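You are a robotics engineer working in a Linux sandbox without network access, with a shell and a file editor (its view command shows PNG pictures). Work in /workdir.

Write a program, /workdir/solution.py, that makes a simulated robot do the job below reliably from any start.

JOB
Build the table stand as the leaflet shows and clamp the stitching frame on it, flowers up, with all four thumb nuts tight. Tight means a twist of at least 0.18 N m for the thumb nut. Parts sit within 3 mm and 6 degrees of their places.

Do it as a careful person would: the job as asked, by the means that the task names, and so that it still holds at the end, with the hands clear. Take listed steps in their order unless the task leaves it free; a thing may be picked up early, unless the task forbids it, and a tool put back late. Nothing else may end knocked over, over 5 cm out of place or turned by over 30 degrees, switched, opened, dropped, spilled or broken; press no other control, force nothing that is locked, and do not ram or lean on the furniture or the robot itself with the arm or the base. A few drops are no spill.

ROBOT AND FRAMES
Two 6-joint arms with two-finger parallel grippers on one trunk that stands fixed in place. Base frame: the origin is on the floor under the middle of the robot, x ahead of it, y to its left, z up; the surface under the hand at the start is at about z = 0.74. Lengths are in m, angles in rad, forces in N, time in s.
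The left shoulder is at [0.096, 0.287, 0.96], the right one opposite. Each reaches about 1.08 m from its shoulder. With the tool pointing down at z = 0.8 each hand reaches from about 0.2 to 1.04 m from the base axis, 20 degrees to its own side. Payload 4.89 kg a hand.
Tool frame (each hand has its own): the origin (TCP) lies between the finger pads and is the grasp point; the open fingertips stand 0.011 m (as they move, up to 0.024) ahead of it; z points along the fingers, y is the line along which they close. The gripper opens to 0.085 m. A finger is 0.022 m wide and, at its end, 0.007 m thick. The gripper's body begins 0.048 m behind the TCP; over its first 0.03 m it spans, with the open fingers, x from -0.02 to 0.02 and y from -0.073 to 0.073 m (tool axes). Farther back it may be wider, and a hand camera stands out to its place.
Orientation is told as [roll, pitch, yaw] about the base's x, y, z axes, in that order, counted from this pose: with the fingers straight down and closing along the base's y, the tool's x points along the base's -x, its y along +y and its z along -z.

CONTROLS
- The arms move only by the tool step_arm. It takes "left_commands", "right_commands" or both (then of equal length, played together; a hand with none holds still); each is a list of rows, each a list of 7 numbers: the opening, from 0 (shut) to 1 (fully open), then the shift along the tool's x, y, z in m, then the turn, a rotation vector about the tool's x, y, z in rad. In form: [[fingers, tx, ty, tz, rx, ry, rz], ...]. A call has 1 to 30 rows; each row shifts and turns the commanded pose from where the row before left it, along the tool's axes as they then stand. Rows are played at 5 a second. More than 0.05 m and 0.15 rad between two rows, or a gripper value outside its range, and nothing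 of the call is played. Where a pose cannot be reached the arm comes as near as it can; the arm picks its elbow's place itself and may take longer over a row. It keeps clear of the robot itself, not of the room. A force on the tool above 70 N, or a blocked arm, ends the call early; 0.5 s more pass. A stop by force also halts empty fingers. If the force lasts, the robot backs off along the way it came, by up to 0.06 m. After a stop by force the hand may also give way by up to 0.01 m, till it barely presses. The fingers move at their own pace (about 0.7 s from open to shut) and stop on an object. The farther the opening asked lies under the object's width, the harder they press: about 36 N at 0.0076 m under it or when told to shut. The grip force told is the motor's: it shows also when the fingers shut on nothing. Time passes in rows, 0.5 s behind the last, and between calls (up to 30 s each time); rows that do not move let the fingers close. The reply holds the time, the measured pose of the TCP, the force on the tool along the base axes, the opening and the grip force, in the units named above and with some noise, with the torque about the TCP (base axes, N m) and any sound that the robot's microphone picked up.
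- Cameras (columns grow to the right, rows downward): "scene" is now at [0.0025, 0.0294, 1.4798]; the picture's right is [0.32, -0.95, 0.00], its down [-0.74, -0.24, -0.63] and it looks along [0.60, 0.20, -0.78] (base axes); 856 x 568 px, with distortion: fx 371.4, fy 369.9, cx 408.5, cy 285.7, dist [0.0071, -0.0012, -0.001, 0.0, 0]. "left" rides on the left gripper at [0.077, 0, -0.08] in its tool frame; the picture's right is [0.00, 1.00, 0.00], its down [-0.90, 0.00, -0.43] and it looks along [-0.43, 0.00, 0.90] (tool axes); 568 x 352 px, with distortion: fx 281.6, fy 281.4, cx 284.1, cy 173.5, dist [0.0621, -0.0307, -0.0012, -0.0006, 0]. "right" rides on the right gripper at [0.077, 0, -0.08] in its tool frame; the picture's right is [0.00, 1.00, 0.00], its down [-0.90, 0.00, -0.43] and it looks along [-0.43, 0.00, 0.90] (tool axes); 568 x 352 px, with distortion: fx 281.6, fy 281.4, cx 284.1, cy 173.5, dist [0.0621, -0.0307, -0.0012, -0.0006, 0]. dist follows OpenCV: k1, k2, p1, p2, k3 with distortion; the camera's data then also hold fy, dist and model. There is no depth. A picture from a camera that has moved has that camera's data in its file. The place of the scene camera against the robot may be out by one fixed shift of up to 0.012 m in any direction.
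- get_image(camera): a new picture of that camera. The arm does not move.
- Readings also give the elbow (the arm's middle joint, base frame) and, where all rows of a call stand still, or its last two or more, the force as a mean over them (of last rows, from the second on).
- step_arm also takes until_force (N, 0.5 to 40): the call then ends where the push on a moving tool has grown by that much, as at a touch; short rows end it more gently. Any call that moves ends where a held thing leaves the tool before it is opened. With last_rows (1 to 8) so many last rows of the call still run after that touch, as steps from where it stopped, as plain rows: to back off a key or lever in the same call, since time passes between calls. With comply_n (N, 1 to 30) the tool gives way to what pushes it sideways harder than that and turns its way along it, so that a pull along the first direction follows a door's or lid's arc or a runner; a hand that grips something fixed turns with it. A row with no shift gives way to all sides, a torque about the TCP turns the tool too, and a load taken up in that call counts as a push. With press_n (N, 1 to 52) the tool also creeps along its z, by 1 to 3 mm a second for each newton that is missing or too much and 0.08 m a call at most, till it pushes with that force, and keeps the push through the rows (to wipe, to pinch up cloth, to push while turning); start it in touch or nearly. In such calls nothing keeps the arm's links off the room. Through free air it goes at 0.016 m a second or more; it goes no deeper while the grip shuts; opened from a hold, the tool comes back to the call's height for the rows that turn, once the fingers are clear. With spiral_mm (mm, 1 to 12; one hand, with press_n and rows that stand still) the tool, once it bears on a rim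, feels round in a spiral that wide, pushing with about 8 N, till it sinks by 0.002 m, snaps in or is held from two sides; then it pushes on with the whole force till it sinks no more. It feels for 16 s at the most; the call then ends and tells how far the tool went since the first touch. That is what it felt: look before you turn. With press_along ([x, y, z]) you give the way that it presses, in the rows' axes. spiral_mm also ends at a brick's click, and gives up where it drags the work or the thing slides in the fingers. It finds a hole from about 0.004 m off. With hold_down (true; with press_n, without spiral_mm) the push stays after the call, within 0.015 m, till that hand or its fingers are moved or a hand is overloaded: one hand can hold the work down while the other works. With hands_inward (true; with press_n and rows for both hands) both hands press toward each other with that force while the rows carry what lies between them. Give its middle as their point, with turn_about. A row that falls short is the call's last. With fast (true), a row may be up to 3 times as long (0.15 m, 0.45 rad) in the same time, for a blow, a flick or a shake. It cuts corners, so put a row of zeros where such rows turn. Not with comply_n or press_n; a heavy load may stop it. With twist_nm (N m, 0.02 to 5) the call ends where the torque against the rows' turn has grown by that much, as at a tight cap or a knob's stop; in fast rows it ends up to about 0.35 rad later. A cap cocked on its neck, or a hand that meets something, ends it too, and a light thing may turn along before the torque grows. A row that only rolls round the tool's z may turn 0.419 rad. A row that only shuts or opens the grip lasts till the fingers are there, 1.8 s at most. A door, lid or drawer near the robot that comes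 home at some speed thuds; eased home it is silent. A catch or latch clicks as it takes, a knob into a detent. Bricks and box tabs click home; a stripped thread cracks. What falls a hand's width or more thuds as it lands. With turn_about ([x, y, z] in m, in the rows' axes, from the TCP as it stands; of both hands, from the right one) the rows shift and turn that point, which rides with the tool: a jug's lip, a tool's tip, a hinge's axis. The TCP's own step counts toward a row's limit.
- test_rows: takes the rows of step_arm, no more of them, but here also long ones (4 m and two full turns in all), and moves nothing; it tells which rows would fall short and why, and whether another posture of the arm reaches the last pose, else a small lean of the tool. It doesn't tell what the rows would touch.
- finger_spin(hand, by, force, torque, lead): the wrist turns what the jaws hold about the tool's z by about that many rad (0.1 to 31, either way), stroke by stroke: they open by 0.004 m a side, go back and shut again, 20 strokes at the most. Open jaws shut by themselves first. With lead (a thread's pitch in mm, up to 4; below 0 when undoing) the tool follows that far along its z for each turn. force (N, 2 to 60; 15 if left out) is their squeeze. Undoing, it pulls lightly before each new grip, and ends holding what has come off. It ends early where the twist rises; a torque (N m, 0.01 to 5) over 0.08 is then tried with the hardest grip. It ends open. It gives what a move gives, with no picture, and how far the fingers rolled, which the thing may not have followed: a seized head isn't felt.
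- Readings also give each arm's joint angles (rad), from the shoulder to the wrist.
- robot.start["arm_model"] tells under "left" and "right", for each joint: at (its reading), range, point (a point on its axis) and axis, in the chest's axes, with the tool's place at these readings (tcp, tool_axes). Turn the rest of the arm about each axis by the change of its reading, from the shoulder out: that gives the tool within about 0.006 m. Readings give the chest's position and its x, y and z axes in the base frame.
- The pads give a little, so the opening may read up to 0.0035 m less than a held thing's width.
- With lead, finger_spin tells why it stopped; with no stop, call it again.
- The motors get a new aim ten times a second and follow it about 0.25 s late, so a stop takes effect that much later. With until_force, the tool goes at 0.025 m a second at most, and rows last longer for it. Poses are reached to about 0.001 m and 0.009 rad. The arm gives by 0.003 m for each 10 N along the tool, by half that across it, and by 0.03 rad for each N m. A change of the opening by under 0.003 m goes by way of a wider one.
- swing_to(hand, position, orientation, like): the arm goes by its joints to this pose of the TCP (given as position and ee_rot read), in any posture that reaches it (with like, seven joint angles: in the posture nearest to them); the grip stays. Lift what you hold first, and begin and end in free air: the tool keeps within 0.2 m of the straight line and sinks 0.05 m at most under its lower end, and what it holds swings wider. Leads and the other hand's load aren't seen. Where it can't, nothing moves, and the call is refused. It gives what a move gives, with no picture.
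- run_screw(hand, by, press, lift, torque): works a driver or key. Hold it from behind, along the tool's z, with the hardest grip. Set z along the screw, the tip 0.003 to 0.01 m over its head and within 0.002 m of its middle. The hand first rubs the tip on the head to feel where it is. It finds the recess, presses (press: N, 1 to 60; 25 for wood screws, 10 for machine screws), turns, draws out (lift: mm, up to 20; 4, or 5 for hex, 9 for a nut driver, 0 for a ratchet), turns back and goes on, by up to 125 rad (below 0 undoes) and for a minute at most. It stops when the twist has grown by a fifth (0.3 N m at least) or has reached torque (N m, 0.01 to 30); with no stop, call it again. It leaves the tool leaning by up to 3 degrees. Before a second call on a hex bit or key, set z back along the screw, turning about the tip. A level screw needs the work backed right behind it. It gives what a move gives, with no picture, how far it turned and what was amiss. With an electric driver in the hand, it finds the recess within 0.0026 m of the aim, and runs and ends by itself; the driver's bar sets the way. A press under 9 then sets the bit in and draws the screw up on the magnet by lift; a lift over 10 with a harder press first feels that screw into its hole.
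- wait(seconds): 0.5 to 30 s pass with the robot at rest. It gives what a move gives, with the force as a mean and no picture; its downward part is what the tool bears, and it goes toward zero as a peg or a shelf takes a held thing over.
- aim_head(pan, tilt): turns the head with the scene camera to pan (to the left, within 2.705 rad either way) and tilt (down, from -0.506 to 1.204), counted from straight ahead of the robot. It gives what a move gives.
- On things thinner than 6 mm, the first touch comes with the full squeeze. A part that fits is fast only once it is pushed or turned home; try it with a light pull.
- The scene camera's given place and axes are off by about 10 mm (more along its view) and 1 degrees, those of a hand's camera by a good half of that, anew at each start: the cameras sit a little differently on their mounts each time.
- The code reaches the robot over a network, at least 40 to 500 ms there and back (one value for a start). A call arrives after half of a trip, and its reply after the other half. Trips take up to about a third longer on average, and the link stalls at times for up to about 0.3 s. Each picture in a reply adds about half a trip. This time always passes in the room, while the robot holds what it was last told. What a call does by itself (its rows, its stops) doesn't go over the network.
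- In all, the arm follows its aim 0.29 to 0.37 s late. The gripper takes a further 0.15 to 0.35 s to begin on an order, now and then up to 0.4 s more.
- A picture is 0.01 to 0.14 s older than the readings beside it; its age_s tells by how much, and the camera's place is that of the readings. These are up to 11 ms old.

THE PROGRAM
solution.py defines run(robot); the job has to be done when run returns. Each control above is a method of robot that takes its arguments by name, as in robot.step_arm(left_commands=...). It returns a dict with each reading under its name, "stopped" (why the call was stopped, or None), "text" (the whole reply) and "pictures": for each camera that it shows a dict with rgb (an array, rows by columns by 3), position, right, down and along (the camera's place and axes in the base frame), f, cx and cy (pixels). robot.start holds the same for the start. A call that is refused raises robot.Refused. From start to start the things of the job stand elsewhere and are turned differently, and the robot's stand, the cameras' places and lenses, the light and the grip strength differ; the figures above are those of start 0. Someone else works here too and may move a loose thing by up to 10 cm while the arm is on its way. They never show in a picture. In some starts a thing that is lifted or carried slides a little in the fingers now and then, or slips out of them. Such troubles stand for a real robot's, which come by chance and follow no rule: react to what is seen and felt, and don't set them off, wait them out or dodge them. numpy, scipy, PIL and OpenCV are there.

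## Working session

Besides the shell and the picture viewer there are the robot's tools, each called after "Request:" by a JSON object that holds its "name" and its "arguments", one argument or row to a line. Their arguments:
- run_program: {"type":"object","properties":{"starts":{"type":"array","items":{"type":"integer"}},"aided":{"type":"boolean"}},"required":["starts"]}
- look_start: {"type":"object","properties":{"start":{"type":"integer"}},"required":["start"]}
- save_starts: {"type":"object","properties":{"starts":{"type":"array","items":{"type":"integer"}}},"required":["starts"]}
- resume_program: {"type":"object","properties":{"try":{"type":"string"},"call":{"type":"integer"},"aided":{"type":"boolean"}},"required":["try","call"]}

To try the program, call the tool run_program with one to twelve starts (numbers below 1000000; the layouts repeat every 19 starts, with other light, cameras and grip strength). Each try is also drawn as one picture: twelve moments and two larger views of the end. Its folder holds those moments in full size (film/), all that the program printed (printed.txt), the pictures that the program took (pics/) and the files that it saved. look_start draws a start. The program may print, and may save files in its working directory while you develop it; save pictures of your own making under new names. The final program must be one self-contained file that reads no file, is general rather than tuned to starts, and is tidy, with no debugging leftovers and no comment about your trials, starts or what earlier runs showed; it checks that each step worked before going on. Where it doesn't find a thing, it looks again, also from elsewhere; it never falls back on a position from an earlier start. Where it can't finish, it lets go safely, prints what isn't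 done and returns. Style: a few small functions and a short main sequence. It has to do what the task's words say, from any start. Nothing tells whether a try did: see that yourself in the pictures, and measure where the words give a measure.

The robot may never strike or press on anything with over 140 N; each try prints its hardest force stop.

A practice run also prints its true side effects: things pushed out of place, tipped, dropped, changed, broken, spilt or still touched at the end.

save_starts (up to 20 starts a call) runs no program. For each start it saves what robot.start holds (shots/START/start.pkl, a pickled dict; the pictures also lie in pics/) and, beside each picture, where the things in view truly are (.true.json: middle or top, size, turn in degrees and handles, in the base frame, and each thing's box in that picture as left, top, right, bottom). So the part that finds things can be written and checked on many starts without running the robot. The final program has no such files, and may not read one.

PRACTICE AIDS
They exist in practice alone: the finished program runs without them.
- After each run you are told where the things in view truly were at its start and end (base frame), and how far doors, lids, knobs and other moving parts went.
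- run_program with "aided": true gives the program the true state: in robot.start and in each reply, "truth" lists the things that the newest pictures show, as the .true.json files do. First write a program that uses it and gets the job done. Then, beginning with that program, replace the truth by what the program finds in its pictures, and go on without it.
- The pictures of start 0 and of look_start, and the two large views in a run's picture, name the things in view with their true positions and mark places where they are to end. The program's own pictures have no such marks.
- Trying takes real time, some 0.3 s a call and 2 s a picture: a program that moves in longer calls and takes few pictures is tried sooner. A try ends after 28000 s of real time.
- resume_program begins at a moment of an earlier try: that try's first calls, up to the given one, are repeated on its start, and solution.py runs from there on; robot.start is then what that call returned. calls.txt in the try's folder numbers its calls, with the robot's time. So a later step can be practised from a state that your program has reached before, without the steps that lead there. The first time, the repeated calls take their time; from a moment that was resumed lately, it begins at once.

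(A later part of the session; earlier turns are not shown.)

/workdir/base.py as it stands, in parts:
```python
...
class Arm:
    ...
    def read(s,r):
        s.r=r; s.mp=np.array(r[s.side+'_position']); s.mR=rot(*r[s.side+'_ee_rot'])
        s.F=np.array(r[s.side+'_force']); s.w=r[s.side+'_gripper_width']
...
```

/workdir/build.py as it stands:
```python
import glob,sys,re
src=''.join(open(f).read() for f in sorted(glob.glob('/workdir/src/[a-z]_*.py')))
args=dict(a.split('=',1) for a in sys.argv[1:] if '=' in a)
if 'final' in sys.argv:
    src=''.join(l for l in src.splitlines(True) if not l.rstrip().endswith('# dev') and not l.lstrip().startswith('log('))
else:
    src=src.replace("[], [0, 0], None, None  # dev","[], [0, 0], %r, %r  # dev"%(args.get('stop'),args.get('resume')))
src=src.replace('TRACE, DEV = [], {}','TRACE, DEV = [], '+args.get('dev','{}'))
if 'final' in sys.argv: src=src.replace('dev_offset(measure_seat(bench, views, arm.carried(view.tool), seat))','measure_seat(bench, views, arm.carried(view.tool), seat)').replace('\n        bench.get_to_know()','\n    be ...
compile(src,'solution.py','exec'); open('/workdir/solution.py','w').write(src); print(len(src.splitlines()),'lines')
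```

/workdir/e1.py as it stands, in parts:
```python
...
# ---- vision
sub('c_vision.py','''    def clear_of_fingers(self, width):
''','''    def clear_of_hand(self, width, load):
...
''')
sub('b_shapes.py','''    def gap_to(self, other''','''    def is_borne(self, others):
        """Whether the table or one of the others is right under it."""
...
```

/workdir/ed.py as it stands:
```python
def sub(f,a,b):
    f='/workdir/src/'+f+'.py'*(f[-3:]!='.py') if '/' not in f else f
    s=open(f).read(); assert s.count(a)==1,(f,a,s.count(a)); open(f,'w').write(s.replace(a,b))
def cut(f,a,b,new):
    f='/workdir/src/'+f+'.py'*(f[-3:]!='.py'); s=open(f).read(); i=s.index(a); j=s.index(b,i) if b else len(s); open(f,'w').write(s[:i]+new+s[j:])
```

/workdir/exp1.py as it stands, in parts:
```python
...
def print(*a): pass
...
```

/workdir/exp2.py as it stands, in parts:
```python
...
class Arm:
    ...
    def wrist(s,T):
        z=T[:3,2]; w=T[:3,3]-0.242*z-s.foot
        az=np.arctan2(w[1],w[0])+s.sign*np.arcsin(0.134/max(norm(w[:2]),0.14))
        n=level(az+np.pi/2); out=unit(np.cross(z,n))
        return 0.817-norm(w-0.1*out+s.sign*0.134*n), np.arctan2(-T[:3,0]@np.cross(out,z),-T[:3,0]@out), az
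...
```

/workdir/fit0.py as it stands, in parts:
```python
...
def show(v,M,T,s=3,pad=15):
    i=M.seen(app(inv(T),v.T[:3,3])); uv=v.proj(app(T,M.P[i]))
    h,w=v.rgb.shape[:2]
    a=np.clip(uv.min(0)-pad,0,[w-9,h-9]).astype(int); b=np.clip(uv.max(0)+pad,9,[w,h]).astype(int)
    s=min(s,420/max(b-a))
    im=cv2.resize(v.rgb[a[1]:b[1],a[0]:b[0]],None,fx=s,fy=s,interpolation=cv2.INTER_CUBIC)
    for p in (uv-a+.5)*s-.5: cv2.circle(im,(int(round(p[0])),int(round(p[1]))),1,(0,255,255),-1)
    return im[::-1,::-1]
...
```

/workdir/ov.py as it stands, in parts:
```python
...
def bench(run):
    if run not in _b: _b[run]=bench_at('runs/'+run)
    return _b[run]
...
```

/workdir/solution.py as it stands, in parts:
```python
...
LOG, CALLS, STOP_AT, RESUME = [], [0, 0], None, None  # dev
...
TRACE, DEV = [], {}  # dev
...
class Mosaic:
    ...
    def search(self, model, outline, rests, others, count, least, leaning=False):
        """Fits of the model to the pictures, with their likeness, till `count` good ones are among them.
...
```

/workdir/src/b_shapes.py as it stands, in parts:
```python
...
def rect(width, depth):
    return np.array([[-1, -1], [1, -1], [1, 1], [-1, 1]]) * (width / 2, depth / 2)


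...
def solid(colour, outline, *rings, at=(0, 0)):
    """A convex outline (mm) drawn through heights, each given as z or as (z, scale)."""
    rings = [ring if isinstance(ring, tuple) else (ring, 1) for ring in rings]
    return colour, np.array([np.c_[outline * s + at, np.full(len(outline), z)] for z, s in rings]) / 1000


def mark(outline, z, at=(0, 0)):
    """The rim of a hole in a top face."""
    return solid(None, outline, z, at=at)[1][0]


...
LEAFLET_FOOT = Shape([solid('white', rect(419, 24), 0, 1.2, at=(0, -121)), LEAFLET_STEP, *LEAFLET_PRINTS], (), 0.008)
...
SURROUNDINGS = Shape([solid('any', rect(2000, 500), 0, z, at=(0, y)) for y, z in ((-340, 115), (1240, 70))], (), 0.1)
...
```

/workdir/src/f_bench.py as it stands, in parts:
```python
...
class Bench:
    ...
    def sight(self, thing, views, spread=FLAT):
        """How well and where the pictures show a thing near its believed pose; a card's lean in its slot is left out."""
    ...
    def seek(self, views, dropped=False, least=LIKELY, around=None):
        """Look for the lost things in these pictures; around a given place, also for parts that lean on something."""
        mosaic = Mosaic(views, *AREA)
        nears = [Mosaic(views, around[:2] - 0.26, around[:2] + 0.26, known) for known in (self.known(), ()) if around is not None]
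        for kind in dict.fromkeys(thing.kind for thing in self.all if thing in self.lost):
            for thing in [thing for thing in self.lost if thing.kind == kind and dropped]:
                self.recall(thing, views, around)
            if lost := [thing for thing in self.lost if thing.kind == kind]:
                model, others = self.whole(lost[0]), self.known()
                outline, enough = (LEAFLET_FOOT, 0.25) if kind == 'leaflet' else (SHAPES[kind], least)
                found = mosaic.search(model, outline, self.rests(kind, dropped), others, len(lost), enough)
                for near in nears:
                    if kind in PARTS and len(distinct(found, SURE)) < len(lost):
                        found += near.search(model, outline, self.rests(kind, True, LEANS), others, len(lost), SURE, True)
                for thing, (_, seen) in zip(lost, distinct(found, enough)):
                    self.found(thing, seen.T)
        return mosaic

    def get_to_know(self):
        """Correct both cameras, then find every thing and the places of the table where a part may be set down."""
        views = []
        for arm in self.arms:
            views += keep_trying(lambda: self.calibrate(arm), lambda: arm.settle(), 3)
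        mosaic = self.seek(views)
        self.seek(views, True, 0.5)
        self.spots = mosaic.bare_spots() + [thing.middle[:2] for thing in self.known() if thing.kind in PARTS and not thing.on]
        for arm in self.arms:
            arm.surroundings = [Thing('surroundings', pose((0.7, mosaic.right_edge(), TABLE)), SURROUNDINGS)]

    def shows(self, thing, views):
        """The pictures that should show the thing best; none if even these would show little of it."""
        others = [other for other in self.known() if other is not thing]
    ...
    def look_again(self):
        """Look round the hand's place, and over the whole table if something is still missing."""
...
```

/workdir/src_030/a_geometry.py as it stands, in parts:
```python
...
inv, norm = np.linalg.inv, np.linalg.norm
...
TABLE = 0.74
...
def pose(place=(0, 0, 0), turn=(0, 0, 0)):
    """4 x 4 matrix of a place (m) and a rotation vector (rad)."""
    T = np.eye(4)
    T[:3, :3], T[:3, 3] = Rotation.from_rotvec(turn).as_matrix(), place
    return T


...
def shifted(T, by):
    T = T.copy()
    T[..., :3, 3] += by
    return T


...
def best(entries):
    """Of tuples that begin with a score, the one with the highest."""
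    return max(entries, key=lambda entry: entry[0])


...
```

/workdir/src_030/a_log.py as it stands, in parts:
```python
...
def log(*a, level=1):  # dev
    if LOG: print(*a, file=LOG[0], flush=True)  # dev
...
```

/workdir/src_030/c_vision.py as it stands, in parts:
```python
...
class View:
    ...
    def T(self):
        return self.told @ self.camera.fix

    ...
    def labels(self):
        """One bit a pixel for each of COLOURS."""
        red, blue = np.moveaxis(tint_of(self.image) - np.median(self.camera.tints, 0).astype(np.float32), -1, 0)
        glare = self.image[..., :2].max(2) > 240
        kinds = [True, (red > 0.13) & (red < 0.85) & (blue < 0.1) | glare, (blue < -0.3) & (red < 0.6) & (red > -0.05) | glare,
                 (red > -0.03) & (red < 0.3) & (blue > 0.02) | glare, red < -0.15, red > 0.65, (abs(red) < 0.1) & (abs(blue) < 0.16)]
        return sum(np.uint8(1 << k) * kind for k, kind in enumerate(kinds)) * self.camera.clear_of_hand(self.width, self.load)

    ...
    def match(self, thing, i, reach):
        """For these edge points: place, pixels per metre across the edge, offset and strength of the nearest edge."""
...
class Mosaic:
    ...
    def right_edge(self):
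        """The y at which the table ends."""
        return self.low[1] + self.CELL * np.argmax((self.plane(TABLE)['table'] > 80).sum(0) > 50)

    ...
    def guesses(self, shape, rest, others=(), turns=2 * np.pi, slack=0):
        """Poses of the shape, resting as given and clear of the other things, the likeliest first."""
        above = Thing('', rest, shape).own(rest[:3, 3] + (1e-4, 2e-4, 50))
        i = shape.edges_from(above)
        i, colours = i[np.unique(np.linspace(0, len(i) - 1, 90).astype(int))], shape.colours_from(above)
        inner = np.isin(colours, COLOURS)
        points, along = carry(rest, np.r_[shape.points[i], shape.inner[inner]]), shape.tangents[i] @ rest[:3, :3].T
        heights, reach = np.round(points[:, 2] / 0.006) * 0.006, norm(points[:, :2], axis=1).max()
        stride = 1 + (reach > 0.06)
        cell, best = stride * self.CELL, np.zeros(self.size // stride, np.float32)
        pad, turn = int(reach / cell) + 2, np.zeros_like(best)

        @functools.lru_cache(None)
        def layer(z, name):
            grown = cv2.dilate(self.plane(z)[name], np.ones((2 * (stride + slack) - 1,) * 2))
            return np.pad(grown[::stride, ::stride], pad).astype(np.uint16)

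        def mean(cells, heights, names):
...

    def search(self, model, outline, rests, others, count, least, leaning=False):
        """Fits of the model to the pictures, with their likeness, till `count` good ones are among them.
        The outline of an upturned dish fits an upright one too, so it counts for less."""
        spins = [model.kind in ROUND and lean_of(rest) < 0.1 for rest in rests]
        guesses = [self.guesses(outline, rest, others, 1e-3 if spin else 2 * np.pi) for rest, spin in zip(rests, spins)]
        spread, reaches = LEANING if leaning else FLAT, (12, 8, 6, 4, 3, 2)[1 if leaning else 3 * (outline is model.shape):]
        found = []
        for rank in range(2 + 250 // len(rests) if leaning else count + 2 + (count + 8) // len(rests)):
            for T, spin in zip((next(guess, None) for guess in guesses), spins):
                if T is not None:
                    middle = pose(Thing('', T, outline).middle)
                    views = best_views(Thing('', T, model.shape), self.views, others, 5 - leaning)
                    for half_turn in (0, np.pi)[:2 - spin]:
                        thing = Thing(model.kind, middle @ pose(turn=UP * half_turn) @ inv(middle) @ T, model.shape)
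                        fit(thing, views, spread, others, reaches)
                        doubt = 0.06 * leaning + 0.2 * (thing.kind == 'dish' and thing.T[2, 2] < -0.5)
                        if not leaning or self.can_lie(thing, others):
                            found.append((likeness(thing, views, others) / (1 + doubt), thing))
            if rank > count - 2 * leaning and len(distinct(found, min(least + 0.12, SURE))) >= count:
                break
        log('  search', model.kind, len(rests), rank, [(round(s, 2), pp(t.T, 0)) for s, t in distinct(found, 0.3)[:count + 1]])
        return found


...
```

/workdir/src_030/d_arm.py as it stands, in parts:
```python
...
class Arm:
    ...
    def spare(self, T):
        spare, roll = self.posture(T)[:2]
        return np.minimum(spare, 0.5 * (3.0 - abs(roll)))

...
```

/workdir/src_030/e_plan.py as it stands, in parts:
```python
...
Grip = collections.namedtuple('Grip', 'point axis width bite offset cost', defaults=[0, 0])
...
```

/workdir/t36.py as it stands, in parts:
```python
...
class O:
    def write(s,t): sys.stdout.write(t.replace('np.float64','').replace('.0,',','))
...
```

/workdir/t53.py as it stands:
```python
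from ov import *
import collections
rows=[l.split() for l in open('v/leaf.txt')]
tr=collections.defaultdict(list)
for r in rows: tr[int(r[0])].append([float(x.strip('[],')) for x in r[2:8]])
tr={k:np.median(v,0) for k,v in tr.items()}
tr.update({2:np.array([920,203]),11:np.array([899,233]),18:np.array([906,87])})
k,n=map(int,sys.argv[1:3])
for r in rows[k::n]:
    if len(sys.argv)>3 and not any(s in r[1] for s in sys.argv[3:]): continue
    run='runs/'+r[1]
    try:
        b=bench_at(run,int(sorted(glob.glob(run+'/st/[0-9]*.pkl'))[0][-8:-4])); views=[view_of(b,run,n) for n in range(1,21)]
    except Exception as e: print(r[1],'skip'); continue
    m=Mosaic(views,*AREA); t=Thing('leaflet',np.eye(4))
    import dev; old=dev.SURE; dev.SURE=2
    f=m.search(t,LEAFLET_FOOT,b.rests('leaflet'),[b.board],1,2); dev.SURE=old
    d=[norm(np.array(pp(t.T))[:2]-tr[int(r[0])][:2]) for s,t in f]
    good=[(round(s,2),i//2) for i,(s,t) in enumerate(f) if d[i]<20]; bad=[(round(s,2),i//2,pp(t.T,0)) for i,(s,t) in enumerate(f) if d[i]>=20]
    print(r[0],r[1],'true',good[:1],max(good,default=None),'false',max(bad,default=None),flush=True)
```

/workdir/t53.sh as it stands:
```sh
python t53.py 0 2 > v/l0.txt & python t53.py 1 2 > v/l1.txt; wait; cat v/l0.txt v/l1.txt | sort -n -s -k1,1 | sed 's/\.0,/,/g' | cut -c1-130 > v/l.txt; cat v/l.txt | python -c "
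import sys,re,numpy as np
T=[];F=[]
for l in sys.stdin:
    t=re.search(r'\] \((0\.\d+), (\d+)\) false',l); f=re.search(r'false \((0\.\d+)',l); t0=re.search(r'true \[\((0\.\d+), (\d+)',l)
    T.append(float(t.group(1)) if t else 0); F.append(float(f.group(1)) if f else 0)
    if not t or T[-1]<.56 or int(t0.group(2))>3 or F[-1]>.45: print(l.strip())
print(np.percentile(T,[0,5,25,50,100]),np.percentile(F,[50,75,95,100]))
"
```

```bash
cd /workdir && export OMP_NUM_THREADS=1 OPENBLAS_NUM_THREADS=1 && python - <<'E'
from ed import *
sub('f_bench',"(LEAFLET_FOOT, 0.25)","(LEAFLET_FOOT, 0.4)")
E
cat > t55.py <<'E'
import glob,re,collections
N={'leg rack':1,'post rack':1,'frame':1,'side bar':2,'dish':1,'pincushion':1,'holder':1,'toe clamp':4,'thumb nut':4}
S=collections.defaultdict(list)
for f in sorted(glob.glob('runs/02[3-9]*_start*/log.txt')+glob.glob('runs/03*_start*/log.txt')):
    seen=set()
    for l in open(f):
        if l.startswith('===='): break
        m=re.match(r'  search ([a-z ]+?) \d',l)
        if m and m.group(1) in N and m.group(1) not in seen:
            k=m.group(1); seen.add(k); sc=[float(x) for x in re.findall(r'\((?:np.float64\()?(0\.\d+)',l)]+[0]*5
            S[k].append((sc[N[k]-1],sc[N[k]],f[5:-8]))
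        m=re.match(r'  calibrated (\w+) \[.*?\] (0\.\d+)',l)
        if m: S['cal'].append((float(m.group(2)),0,f[5:-8]))
for k,v in S.items():
    print(k,len(v),'lowest',sorted(v)[:5],'| margin',sorted(v,key=lambda e:e[0]-e[1])[:3])
E
python t55.py
```

```text
cal 160 lowest [(0.83, 0, '026_start307'), (0.87, 0, '023_start100'), (0.87, 0, '026_start303'), (0.87, 0, '028_start506'), (0.88, 0, '023_start105')] | margin [(0.83, 0, '026_start307'), (0.87, 0, '023_start100'), (0.87, 0, '026_start303')]
leg rack 80 lowest [(0, 0, '026_start317'), (0, 0, '030_start715'), (0.73, 0, '027_start408'), (0.74, 0, '026_start315'), (0.75, 0, '024_start205')] | margin [(0, 0, '026_start317'), (0, 0, '030_start715'), (0.77, 0.32, '029_start604')]
post rack 80 lowest [(0.73, 0, '027_start408'), (0.74, 0.3, '026_start315'), (0.75, 0, '027_start407'), (0.76, 0, '026_start309'), (0.78, 0, '023_start105')] | margin [(0.78, 0.4, '029_start608'), (0.74, 0.3, '026_start315'), (0.82, 0.37, '024_start204')]
frame 80 lowest [(0, 0, '026_start305'), (0, 0, '030_start707'), (0.71, 0, '028_start505'), (0.76, 0, '023_start100'), (0.77, 0, '027_start411')] | margin [(0, 0, '026_start305'), (0, 0, '030_start707'), (0.71, 0, '028_start505')]
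side bar 80 lowest [(0.75, 0, '027_start402'), (0.77, 0, '028_start505'), (0.79, 0, '023_start103'), (0.79, 0, '023_start106'), (0.79, 0, '024_start203')] | margin [(0.75, 0, '027_start402'), (0.77, 0, '028_start505'), (0.79, 0, '023_start103')]
dish 80 lowest [(0.66, 0.33, '029_start605'), (0.68, 0, '026_start315'), (0.68, 0.31, '026_start309'), (0.69, 0, '023_start105'), (0.69, 0, '024_start210')] | margin [(0.66, 0.33, '029_start605'), (0.69, 0.34, '029_start608'), (0.71, 0.34, '028_start510')]
pincushion 80 lowest [(0.63, 0, '029_start605'), (0.66, 0, '027_start402'), (0.67, 0, '026_start305'), (0.67, 0.32, '026_start303'), (0.68, 0, '029_start609')] | margin [(0.67, 0.32, '026_start303'), (0.69, 0.3, '028_start512'), (0.75, 0.33, '024_start208')]
holder 80 lowest [(0.67, 0, '029_start605'), (0.68, 0.31, '024_start206'), (0.7, 0.32, '027_start402'), (0.71, 0.33, '028_start510'), (0.72, 0.3, '026_start301')] | margin [(0.68, 0.31, '024_start206'), (0.7, 0.32, '027_start402'), (0.71, 0.33, '028_start510')]
toe clamp 80 lowest [(0.64, 0, '029_start606'), (0.65, 0, '028_start511'), (0.66, 0, '024_start207'), (0.67, 0.34, '026_start303'), (0.67, 0.34, '029_start612')] | margin [(0.67, 0.34, '026_start303'), (0.67, 0.34, '029_start612'), (0.72, 0.38, '026_start315')]
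thumb nut 80 lowest [(0.61, 0, '024_start206'), (0.62, 0, '024_start200'), (0.63, 0, '023_start100'), (0.65, 0, '026_start317'), (0.65, 0, '029_start602')] | margin [(0.75, 0.32, '028_start511'), (0.61, 0, '024_start206'), (0.62, 0, '024_start200')]
```

```bash
cd /workdir && for r in 026_start317 030_start715; do grep 'search\|SETBACK\|^leg\|^dish' runs/$r/log.txt | head -24 | sed 's/\.0,/,/g' | cut -c1-170; echo; done; grep -h 'search leg rack' runs/0[23]*_start*/log.txt | awk '{print $5}' | sort -n | uniq -c
```

```text
  search leaflet 1 2 [(0.45, [1061, 216, 738, 0, 0, -86.0])]
  search leg rack 1 11 []
  search post rack 1 2 [(0.78, [833, -87, 738, 0, 0, -90.0])]
  search frame 1 2 [(0.79, [593, 517, 738, 0, 0, -90.0])]
  search side bar 1 3 [(0.88, [728, 510, 738, 0, 0, 1.0]), (0.86, [910, 543, 738, 0, 0, -108.0])]
  search dish 1 2 [(np.float64(0.76), [669, -48, 738, 0, 0, 74.0])]
  search pincushion 6 2 [(0.84, [976, -65, 738, 0, 0, -6.0])]
  search holder 1 2 [(0.83, [666, -160, 738, 0, 0, 90.0])]
  search toe clamp 1 5 [(0.8, [582, -95, 738, 0, 0, 89.0]), (0.78, [559, 27, 738, 0, 0, 33.0]), (0.76, [498, 34, 738, 0, 0, -151.0]), (0.74, [683, 41, 738, 0, 0, -90.0]),
  search thumb nut 1 5 [(0.74, [493, 96, 738, 0, 0, -10.0]), (0.68, [619, 32, 738, 0, 0, 18.0]), (0.66, [504, 237, 738, 0, 0, 9.0]), (0.65, [561, -181, 738, 0, 0, -16.0])
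  search leg rack 1 4 [(0.73, [757, -94, 738, 0, 0, 91.0])]
dish [-40, -112, 16, 0, 0, 0.0] True 0.62 left [668.7, -47.5, 738.5, 0, 0, 73.9] [-1.9, -0, 34, 180, -6, 0.0] 0.06 
leg [115, 97, 7, 0, 0, 0.0] True 0.19 left [754.9, 5.6, 743.5, 0, 0, 91.2] [-0, 0, 103.1, 180, 0, 180.0] 0.042 
leg [-115, 97, 7, 0, 0, 0.0] True 0.36 left [756.2, -60.9, 743.5, 0, 0, 91.2] [-0, 0, 103.1, 180, 0, 180.0] 0.042 
leg [115, -97, 7, 0, 0, 0.0] True 0.1 right [759, -193.9, 743.5, 0, 0, 91.2] [0, -0, 103.1, 180, 0, 0.0] 0.042 
leg [-115, -97, 7, 0, 0, 0.0] True 0.38 left [757.6, -127.4, 743.5, 0, 0, 91.2] [19.3, 0, 102.6, -168, 0, 90.0] 0.042 
SETBACK dev drop
  search thumb nut 9 2 [(0.77, [583, 199, 760, 0, 0, -1.0])]
SETBACK dev drop
  search thumb nut 9 2 [(0.74, [606, 23, 755, 180, 0, -3.0])]
SETBACK the thumb nut is not in the grip
  search thumb nut 9 2 [(0.75, [614, 26, 755, 180, 0, -11.0])]
SETBACK the thumb nut is not in the grip
  search thumb nut 9 2 [(0.71, [615, 35, 755, 180, 0, -3.0])]

  search leaflet 1 2 [(0.52, [1104, 281, 738, 0, 0, -89.0])]
  search leg rack 1 11 []
  search post rack 1 2 [(0.79, [837, -63, 738, 0, 0, -87.0])]
  search frame 1 2 [(0.83, [569, 594, 738, 0, 0, -91.0])]
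  search side bar 1 3 [(0.85, [791, 661, 738, 0, 0, -87.0]), (0.84, [831, 539, 738, 0, 0, -86.0])]
  search dish 1 2 [(np.float64(0.72), [649, 7, 738, 0, 0, 84.0]), (np.float64(0.32), [900, 807, 738, 0, 0, 49.0])]
  search pincushion 6 2 [(0.86, [892, 195, 738, 0, 0, -5.0])]
  search holder 1 2 [(0.82, [665, -110, 738, 0, 0, 90.0]), (0.32, [600, 683, 738, 0, 0, -0.0])]
  search toe clamp 1 5 [(0.77, [582, -28, 738, 0, 0, -91.0]), (0.74, [650, -186, 738, 0, 0, 176.0]), (0.72, [573, 54, 738, 0, 0, 104.0]), (0.72, [595, -129, 738, 0, 0, 48
  search thumb nut 1 5 [(0.76, [550, -196, 738, 0, 0, 20.0]), (0.73, [535, -131, 738, 0, 0, -21.0]), (0.73, [511, 47, 738, 0, 0, -11.0]), (0.73, [526, -11, 738, 0, 0, 4.0
  search leg rack 1 4 [(0.77, [745, -61, 738, 0, 0, 88.0])]
leg [-115, -97, 7, 0, 0, 0.0] True 0.0 left [746.1, -27.5, 743.1, 0, 0, 88.5] [-0, 0, 103.1, 180, 0, 180.0] 0.042 
leg [115, -97, 7, 0, 0, 0.0] True 0.0 left [747.8, 39, 743.1, 0, 0, 88.5] [-0, -0, 103.1, 180, 0, -90.0] 0.042 
leg [-115, 97, 7, 0, 0, 0.0] True 0.1 right [742.5, -160.4, 743.1, 0, 0, 88.5] [0, -0, 103.1, 180, 0, 0.0] 0.042 
leg [115, 97, 7, 0, 0, 0.0] True 0.2 left [744.3, -94, 743.1, 0, 0, 88.5] [-0, -0, 103.1, 180, 0, -90.0] 0.042 

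      2 [(0.76,
      2 [(0.77,
      1 [(0.78,
      9 [(0.79,
      3 [(0.8,
      1 [(0.81,
      3 [(0.82,
      1 [(0.83,
      1 [(0.89,
      1 []
     55 2
      4 3
      5 4
      3 5
      1 6
      4 11
```

```bash
cd /workdir && export OMP_NUM_THREADS=1 OPENBLAS_NUM_THREADS=1 && python - <<'E'
from ed import *
sub('c_vision',"count + 2 + (count + 8) // len(rests)","count + 2 + (count + 20) // len(rests)")
sub('f_bench',"""mosaic.right_edge(), TABLE)), SURROUNDINGS)]
""","""mosaic.right_edge(), TABLE)), SURROUNDINGS)]
        if self.lost:
            self.look_again()
""")
E
python build.py && cat t18.py | head -60; timeout 500 python t18.py 3 0.05 2>&1 | tail -8 | cut -c1-200
```

```text
1842 lines
# smoke test: kinematic mock robot, pictures replayed at random (scores forced)
from t5 import *
import dev
dev.LOG.append(open('v/mock.txt','w')); dev.dev_save=lambda *a:0; dev.dev_fit=lambda *a:0; dev.dev_view=lambda *a:0; dev.dev_restore=lambda b:True
i=int(sys.argv[1]); b=fresh(i); o,s=load(i); rng=np.random.default_rng(0)
class Mock:
    Refused=KeyError; n=0
    def __init__(m): m.T={a.side:a.tool.copy() for a in b.arms}; m.w={'left':.085,'right':.085}
    def rep(m,stopped=None):
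        r={'stopped':stopped,'time_s':0,'text':''}
        for a in b.arms:
            T=m.T[a.side]; r.update({a.side+'_position':T[:3,3]+a.bias,a.side+'_ee_rot':Rotation.from_matrix((T@inv(DOWN))[:3,:3]).as_euler('xyz'),a.side+'_force':[0,0,rng.choice([0,6.])],a.side+'_ft_torque':[0,0,0.],a.side+'_gripper_width':m.w[a.side]})
        return r
    def step_arm(m,**k):
        side='left' if 'left_commands' in k else 'right'
        for r in k[side+'_commands']:
            assert norm(r[1:4])<.05 and norm(r[4:])<.15 and 0<=r[0]<=1,r
            m.T[side]=m.T[side]@pose(r[1:4],r[4:]); m.w[side]=max(r[0]*.085,0 if r[0] else G[0])
        return m.rep()
    def wait(m,**k): return m.rep()
    def finger_spin(m,hand,**k): m.n+=1; m.w[hand]=.038; return m.rep('torque asked for' if m.n%3==0 else None)
    def get_image(m,camera):
        p=dict(next(p for t,side,p,_ in o if side==camera)); C=m.T[camera]@MOUNT
        p.update(position=C[:3,3],right=C[:3,0],down=C[:3,1],along=C[:3,2]); return {'pictures':{camera:p}}
m=Mock(); G=[0]
for a in b.arms: a.robot=m
g0=dev.grip
def g(part,move): G[0]=move.width; g0(part,move)
dev.grip=g
l0=dev.likeness; dev.likeness=lambda *a:(l0(*a),.1 if rng.random()<float(sys.argv[2]) else .8)[1]
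f0=dev.fit
def f(t,*a,**k): T=t.T; f0(t,*a,**k); t.move_to(T); return t
dev.fit=f
dev.dev_truth=lambda b:0; dev.DEV['nudge']=['leg','toe clamp']; dev.twist=lambda *a:True; dev.Bench.look_again=lambda s:[s.found(t,t.T) for t in s.lost[:]]
left=[kind for kind,places in STEPS for _ in places]; t0=time.time()
try: build(b,left); left=inspect(b)
except Setback as e: print('stop',e)
withdraw(b); print(left,time.time()-t0)
setback: the dish is not where it was
setback: dev nudge
setback: dev nudge
setback: the thumb nut is not where it was
[] 21.039912700653076
```

```bash
cd /workdir && python build.py final && cat > lint.py <<'E'
import ast,re,builtins,collections
src=open('solution.py').read(); tree=ast.parse(src)
print('dev words',[l.strip()[:90] for l in src.splitlines() if re.search(r'dev_|DEV|\blog\(|pp\(|RESUME|STOP_AT|pickle|open\(|# dev|tail\(',l)])
names=collections.Counter(n.id for n in ast.walk(tree) if isinstance(n,ast.Name) and isinstance(n.ctx,ast.Load))
attrs=collections.Counter(n.attr for n in ast.walk(tree) if isinstance(n,ast.Attribute) and isinstance(n.ctx,ast.Load))
top=set()
for n in tree.body:
    if isinstance(n,(ast.FunctionDef,ast.ClassDef)): top.add(n.name)
    if isinstance(n,ast.Assign): top|={t.id for x in n.targets for t in ast.walk(x) if isinstance(t,ast.Name)}
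    if isinstance(n,(ast.Import,ast.ImportFrom)): top|={a.asname or a.name for a in n.names}
print('unused top',[t for t in top if not names[t]])
print('unused methods',[f.name for c in tree.body if isinstance(c,ast.ClassDef) for f in c.body if isinstance(f,ast.FunctionDef) and not attrs[f.name] and f.name!='__init__'])
print('unused attrs',{n.attr for n in ast.walk(tree) if isinstance(n,ast.Attribute) and isinstance(n.ctx,ast.Store) and not attrs[n.attr]})
stored_attrs={n.attr for n in ast.walk(tree) if isinstance(n,ast.Attribute) and isinstance(n.ctx,ast.Store)}
print('arm attrs',[a for a in ('time','reply','picture') if attrs[a]])
fs=[f for c in tree.body for f in ([c] if isinstance(c,ast.FunctionDef) else c.body if isinstance(c,ast.ClassDef) else []) if isinstance(f,ast.FunctionDef)]
for f in fs:
    st={n.id for n in ast.walk(f) if isinstance(n,ast.Name) and isinstance(n.ctx,ast.Store)}|{a.arg for x in ast.walk(f) if isinstance(x,ast.arguments) for a in x.args+[x.vararg,x.kwarg] if a}|{x.name for x in ast.walk(f) if isinstance(x,(ast.FunctionDef,ast.ExceptHandler)) and x is not f and x.name}
    ld={n.id for n in ast.walk(f) if isinstance(n,ast.Name) and isinstance(n.ctx,ast.Load)}
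    if st-ld-{'_','self'}: print('unused in',f.name,st-ld-{'_','self'})
    if ld-st-top-set(dir(builtins)): print('UNDEFINED in',f.name,ld-st-top-set(dir(builtins)))
print('longest',sorted([(f.end_lineno-f.lineno+1,f.name) for f in fs])[-6:],len(fs),'functions')
print('long lines',[(i+1,len(l)) for i,l in enumerate(src.splitlines()) if len(l)>132])
print('blank runs',[m.start() for m in re.finditer(r'\n\n\n\n',src)])
E
python lint.py; head -14 solution.py
```

```text
1672 lines
dev words ['return np.log((rgb[..., ::2] + 4) / (rgb[..., 1:2] + 4))']
unused top []
unused methods []
unused attrs set()
arm attrs []
UNDEFINED in solid {'at'}
UNDEFINED in move {'step'}
longest [(21, 'line_up'), (21, 'search'), (23, '__init__'), (23, 'move'), (26, 'fit'), (36, 'guesses')] 156 functions
long lines [(188, 134), (200, 133), (298, 133), (337, 133), (635, 139), (767, 133), (792, 145), (876, 140), (950, 135), (1347, 137)]
blank runs []
import collections
import contextlib
import functools
import itertools

import cv2
import numpy as np
from scipy.spatial.transform import Rotation

inv, norm = np.linalg.inv, np.linalg.norm
UP = np.array([0.0, 0.0, 1.0])
TABLE = 0.74
```

```bash
cd /workdir && awk 'length>130 {print NR": "$0}' solution.py; awk 'length>120' solution.py | wc -l; grep -n '#' solution.py | grep -v '# ----' | cut -c1-160
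```

```text
188:                       [solid('wood', rect(31.2, 152.2), 0, 12, at=(-3.8, 0)), solid('wood', rect(7.6, 151.8), 0, 19.4, at=(15.6, 0))],
200:     'leg rack': Shape([solid('wood', rect(255.6, 55.6), 0, 20.3)], [mark(rect(18.2, 18.2), 20.3, (x, 0)) for x in LEG_HOLES], 0.005),
205: TIPS = {kind: Shape(SHAPES[kind].solids, (), 0.001, z) for kind, z in (('leg', 0.02), ('chart post', 0.02), ('pincushion', 0.014))}
298:         self.unbend = cv2.initUndistortRectifyMap(self.K, np.array(picture['dist'], float), None, self.K, self.size, cv2.CV_32FC2)[0]
324:         image = cv2.remap(picture['rgb'].astype(np.float32), camera.unbend, None, cv2.INTER_CUBIC, borderMode=cv2.BORDER_REPLICATE)
337:                  (red > -0.03) & (red < 0.3) & (blue > 0.02) | glare, red < -0.15, red > 0.65, (abs(red) < 0.1) & (abs(blue) < 0.16)]
635:         heading = np.arctan2(wrist[..., 1], wrist[..., 0]) + self.sign * np.arcsin(0.134 / np.maximum(norm(wrist[..., :2], axis=-1), 0.14))
767:             stops = [self.leant(shifted(T, UP * (height - T[2, 3]))) if height > T[2, 3] else T for T in (self.aim, *detour, target)]
792:     'toe clamp': Part(27, 1, 'leg', [Grip((0, 9, 11), 0, 24, 6), Grip((0, 0, 14), 1, 46, 5, cost=0.6), Grip((0, -10, 16), 0, 24, 3.5, cost=0.9)],
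876:             poses = np.array([T, T] + [backed(T, by) for by in (0.03, 0.06, 0.1)] + [shifted(T, UP * by) for by in (0.03, 0.06, 0.1, 0.14)])
912:         spots = [spot for spot in spots if all(thing.gap_from(np.array([[*spot, height]]), 0.05) > 0.045 for thing in self.things)]
950:                 if all(self.strain(arm, shifted(T, k * way), part.kind, shifted(part.T, k * way), 0, 0) < np.inf for k in (0, 0.5, 1)):
1166:         """Drop from the known things those that these pictures should show but don't, and take up those that they clearly show."""
1271:     fits = [bench.sight(part, views, spread) for spread in ((0.002, 0.002, 0, 0, 0, spin), (0.002, 0.002, 0.003, 0.05, 0.05, spin))]
1347:     _, tilted, along = best((arm.spare(S := corner @ pose(turn=(0, 0.17, 0)) @ inv(corner) @ T), S, corner[:3, 0]) for corner in corners)
67
207:# What stands on the next table and at this one's far end, from this table's right edge.
776:# A grip: its point (mm), the axis it closes along, the width there, how far the fingertips reach past the point,
777:# how far the hand is set towards the camera's side so that the part's end shows, and what speaks against it.
779:# A part: how deep it goes in (mm), how many turns of it are alike, what it goes on, its grips,
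780:# and the ways it can lie (roll and pitch in degrees), the most upright first.
954:# Where the parts go, in the leaflet's order, from the middle of the board's underside; y points away from the dish.
```

```bash
cd /workdir && export OMP_NUM_THREADS=1 OPENBLAS_NUM_THREADS=1 && python - <<'E'
from ed import *
sub('b_shapes',"0, 12, at=(-3.8, 0)), solid('wood', rect(7.6","0, 12, at=(-3.8, 0)),\n                       solid('wood', rect(7.6")
sub('b_shapes',"0, 20.3)], [mark(rect(18.2","0, 20.3)],\n                      [mark(rect(18.2")
sub('b_shapes',"(), 0.001, z) for kind, z in","(), 0.001, z)\n        for kind, z in")
sub('c_vision',"        self.unbend = cv2.initUndistortRectifyMap(self.K, np.array(picture['dist'], float), None","        lens = np.array(picture['dist'], float)\n        self.unbend = cv2.initUndistortRectifyMap(self.K, lens, None")
sub('c_vision',"        image = cv2.remap(picture['rgb'].astype(np.float32), camera","        rgb = picture['rgb'].astype(np.float32)\n        image = cv2.remap(rgb, camera")
sub('c_vision',"""        kinds = [True, (red > 0.13) & (red < 0.85) & (blue < 0.1) | glare, (blue < -0.3) & (red < 0.6) & (red > -0.05) | glare,
                 (red > -0.03) & (red < 0.3) & (blue > 0.02) | glare, red < -0.15, red > 0.65, (abs(red) < 0.1) & (abs(blue) < 0.16)]
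""","""        wood = (red > 0.13) & (red < 0.85) & (blue < 0.1)
        brass = (red > -0.05) & (red < 0.6) & (blue < -0.3)
        white = (red > -0.03) & (red < 0.3) & (blue > 0.02)
        table = (abs(red) < 0.1) & (abs(blue) < 0.16)
        kinds = [True, wood | glare, brass | glare, white | glare, red < -0.15, red > 0.65, table]
""")
sub('d_arm',"        heading = np.arctan2(wrist[..., 1], wrist[..., 0]) + self.sign * np.arcsin(0.134 / np.maximum(norm(wrist[..., :2], axis=-1), 0.14))\n","        skew = np.arcsin(0.134 / np.maximum(norm(wrist[..., :2], axis=-1), 0.14))\n        heading = np.arctan2(wrist[..., 1], wrist[..., 0]) + self.sign * skew\n")
sub('d_arm',"if height > T[2, 3] else T for T in","if height > T[2, 3] else T\n                     for T in")
sub('e_plan',"5, cost=0.6), Grip((0, -10, 16)","5, cost=0.6),\n                                     Grip((0, -10, 16)")
sub('e_plan',"(0.03, 0.06, 0.1)] + [shifted(T","(0.03, 0.06, 0.1)] +\n                             [shifted(T")
sub('e_plan',"        spots = [spot for spot in spots if all(thing.gap_from","        spots = [spot for spot in spots\n                 if all(thing.gap_from")
sub('e_plan',"0, 0) < np.inf for k in (0, 0.5, 1)):","0, 0) < np.inf\n                       for k in (0, 0.5, 1)):")
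sub('f_bench','''"""Drop from the known things those that these pictures should show but don't, and take up those that they clearly show."""''','''"""Give up the known things that these pictures should show but don't; take up lost ones that they clearly show."""''')
sub('g_job',"    fits = [bench.sight(part, views, spread) for spread in ((0.002, 0.002, 0, 0, 0, spin), (0.002, 0.002, 0.003, 0.05, 0.05, spin))]\n","    flat, free = (0.002, 0.002, 0, 0, 0, spin), (0.002, 0.002, 0.003, 0.05, 0.05, spin)\n    fits = [bench.sight(part, views, spread) for spread in (flat, free)]\n")
sub('g_job',"    _, tilted, along = best((arm.spare(S := corner @ pose(turn=(0, 0.17, 0)) @ inv(corner) @ T), S, corner[:3, 0]) for corner in corners)\n","    dips = [(corner @ pose(turn=(0, 0.17, 0)) @ inv(corner) @ T, corner[:3, 0]) for corner in corners]\n    tilted, along = max(dips, key=lambda dip: arm.spare(dip[0]))\n")
s=open('src/c_vision.py').read(); i=s.index("        cell, best = stride"); j=s.index("    def search(")
import re
s=s[:i]+re.sub(r'\bbest\b','top',s[i:j])+s[j:]; open('src/c_vision.py','w').write(s)
s=open('src/a_geometry.py').read()
open('src/a_geometry.py','w').write('''"""Builds the table stand as the leaflet shows and clamps the stitching frame on it.

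The hand cameras find the things by fitting models of them to the edges in the pictures. Each part is picked,
measured in the hand, felt into its seat and looked at again; after a setback the robot looks anew and goes on.
"""
'''+s)
E
python build.py && timeout 500 python t18.py 7 0.05 2>&1 | tail -4 | cut -c1-200; python t53.py 0 1 707 410 | cut -c1-150; python build.py final && python lint.py
```

```text
1863 lines
setback: the thumb nut does not go in
setback: the stand is not where it was
setback: the thumb nut does not go in
[] 33.06658744812012
4 030_start707 true [(0.67, 0)] (0.69, 9) false (0.4, 14, [951.0, 208.0, 739.0, 0.0, 0.0, -85.0])
11 027_start410 true [(0.59, 0)] (0.59, 0) false (0.31, 1, [896.0, 279.0, 739.0, 0.0, 0.0, -86.0])
1693 lines
dev words ['return np.log((rgb[..., ::2] + 4) / (rgb[..., 1:2] + 4))']
unused top []
unused methods []
unused attrs set()
arm attrs []
UNDEFINED in solid {'at'}
UNDEFINED in move {'step'}
longest [(21, 'line_up'), (21, 'search'), (23, '__init__'), (23, 'move'), (26, 'fit'), (36, 'guesses')] 156 functions
long lines []
blank runs []
```

```bash
cd /workdir && cp -r src src_031 && cp solution.py sol_031.py; df -h /workdir | tail -1; free -m | head -2
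```

```text
/dev/vda        252G   12G   70G  14% /
               total        used        free      shared  buff/cache   available
Mem:            3984         361        3009          13         859        3623
```

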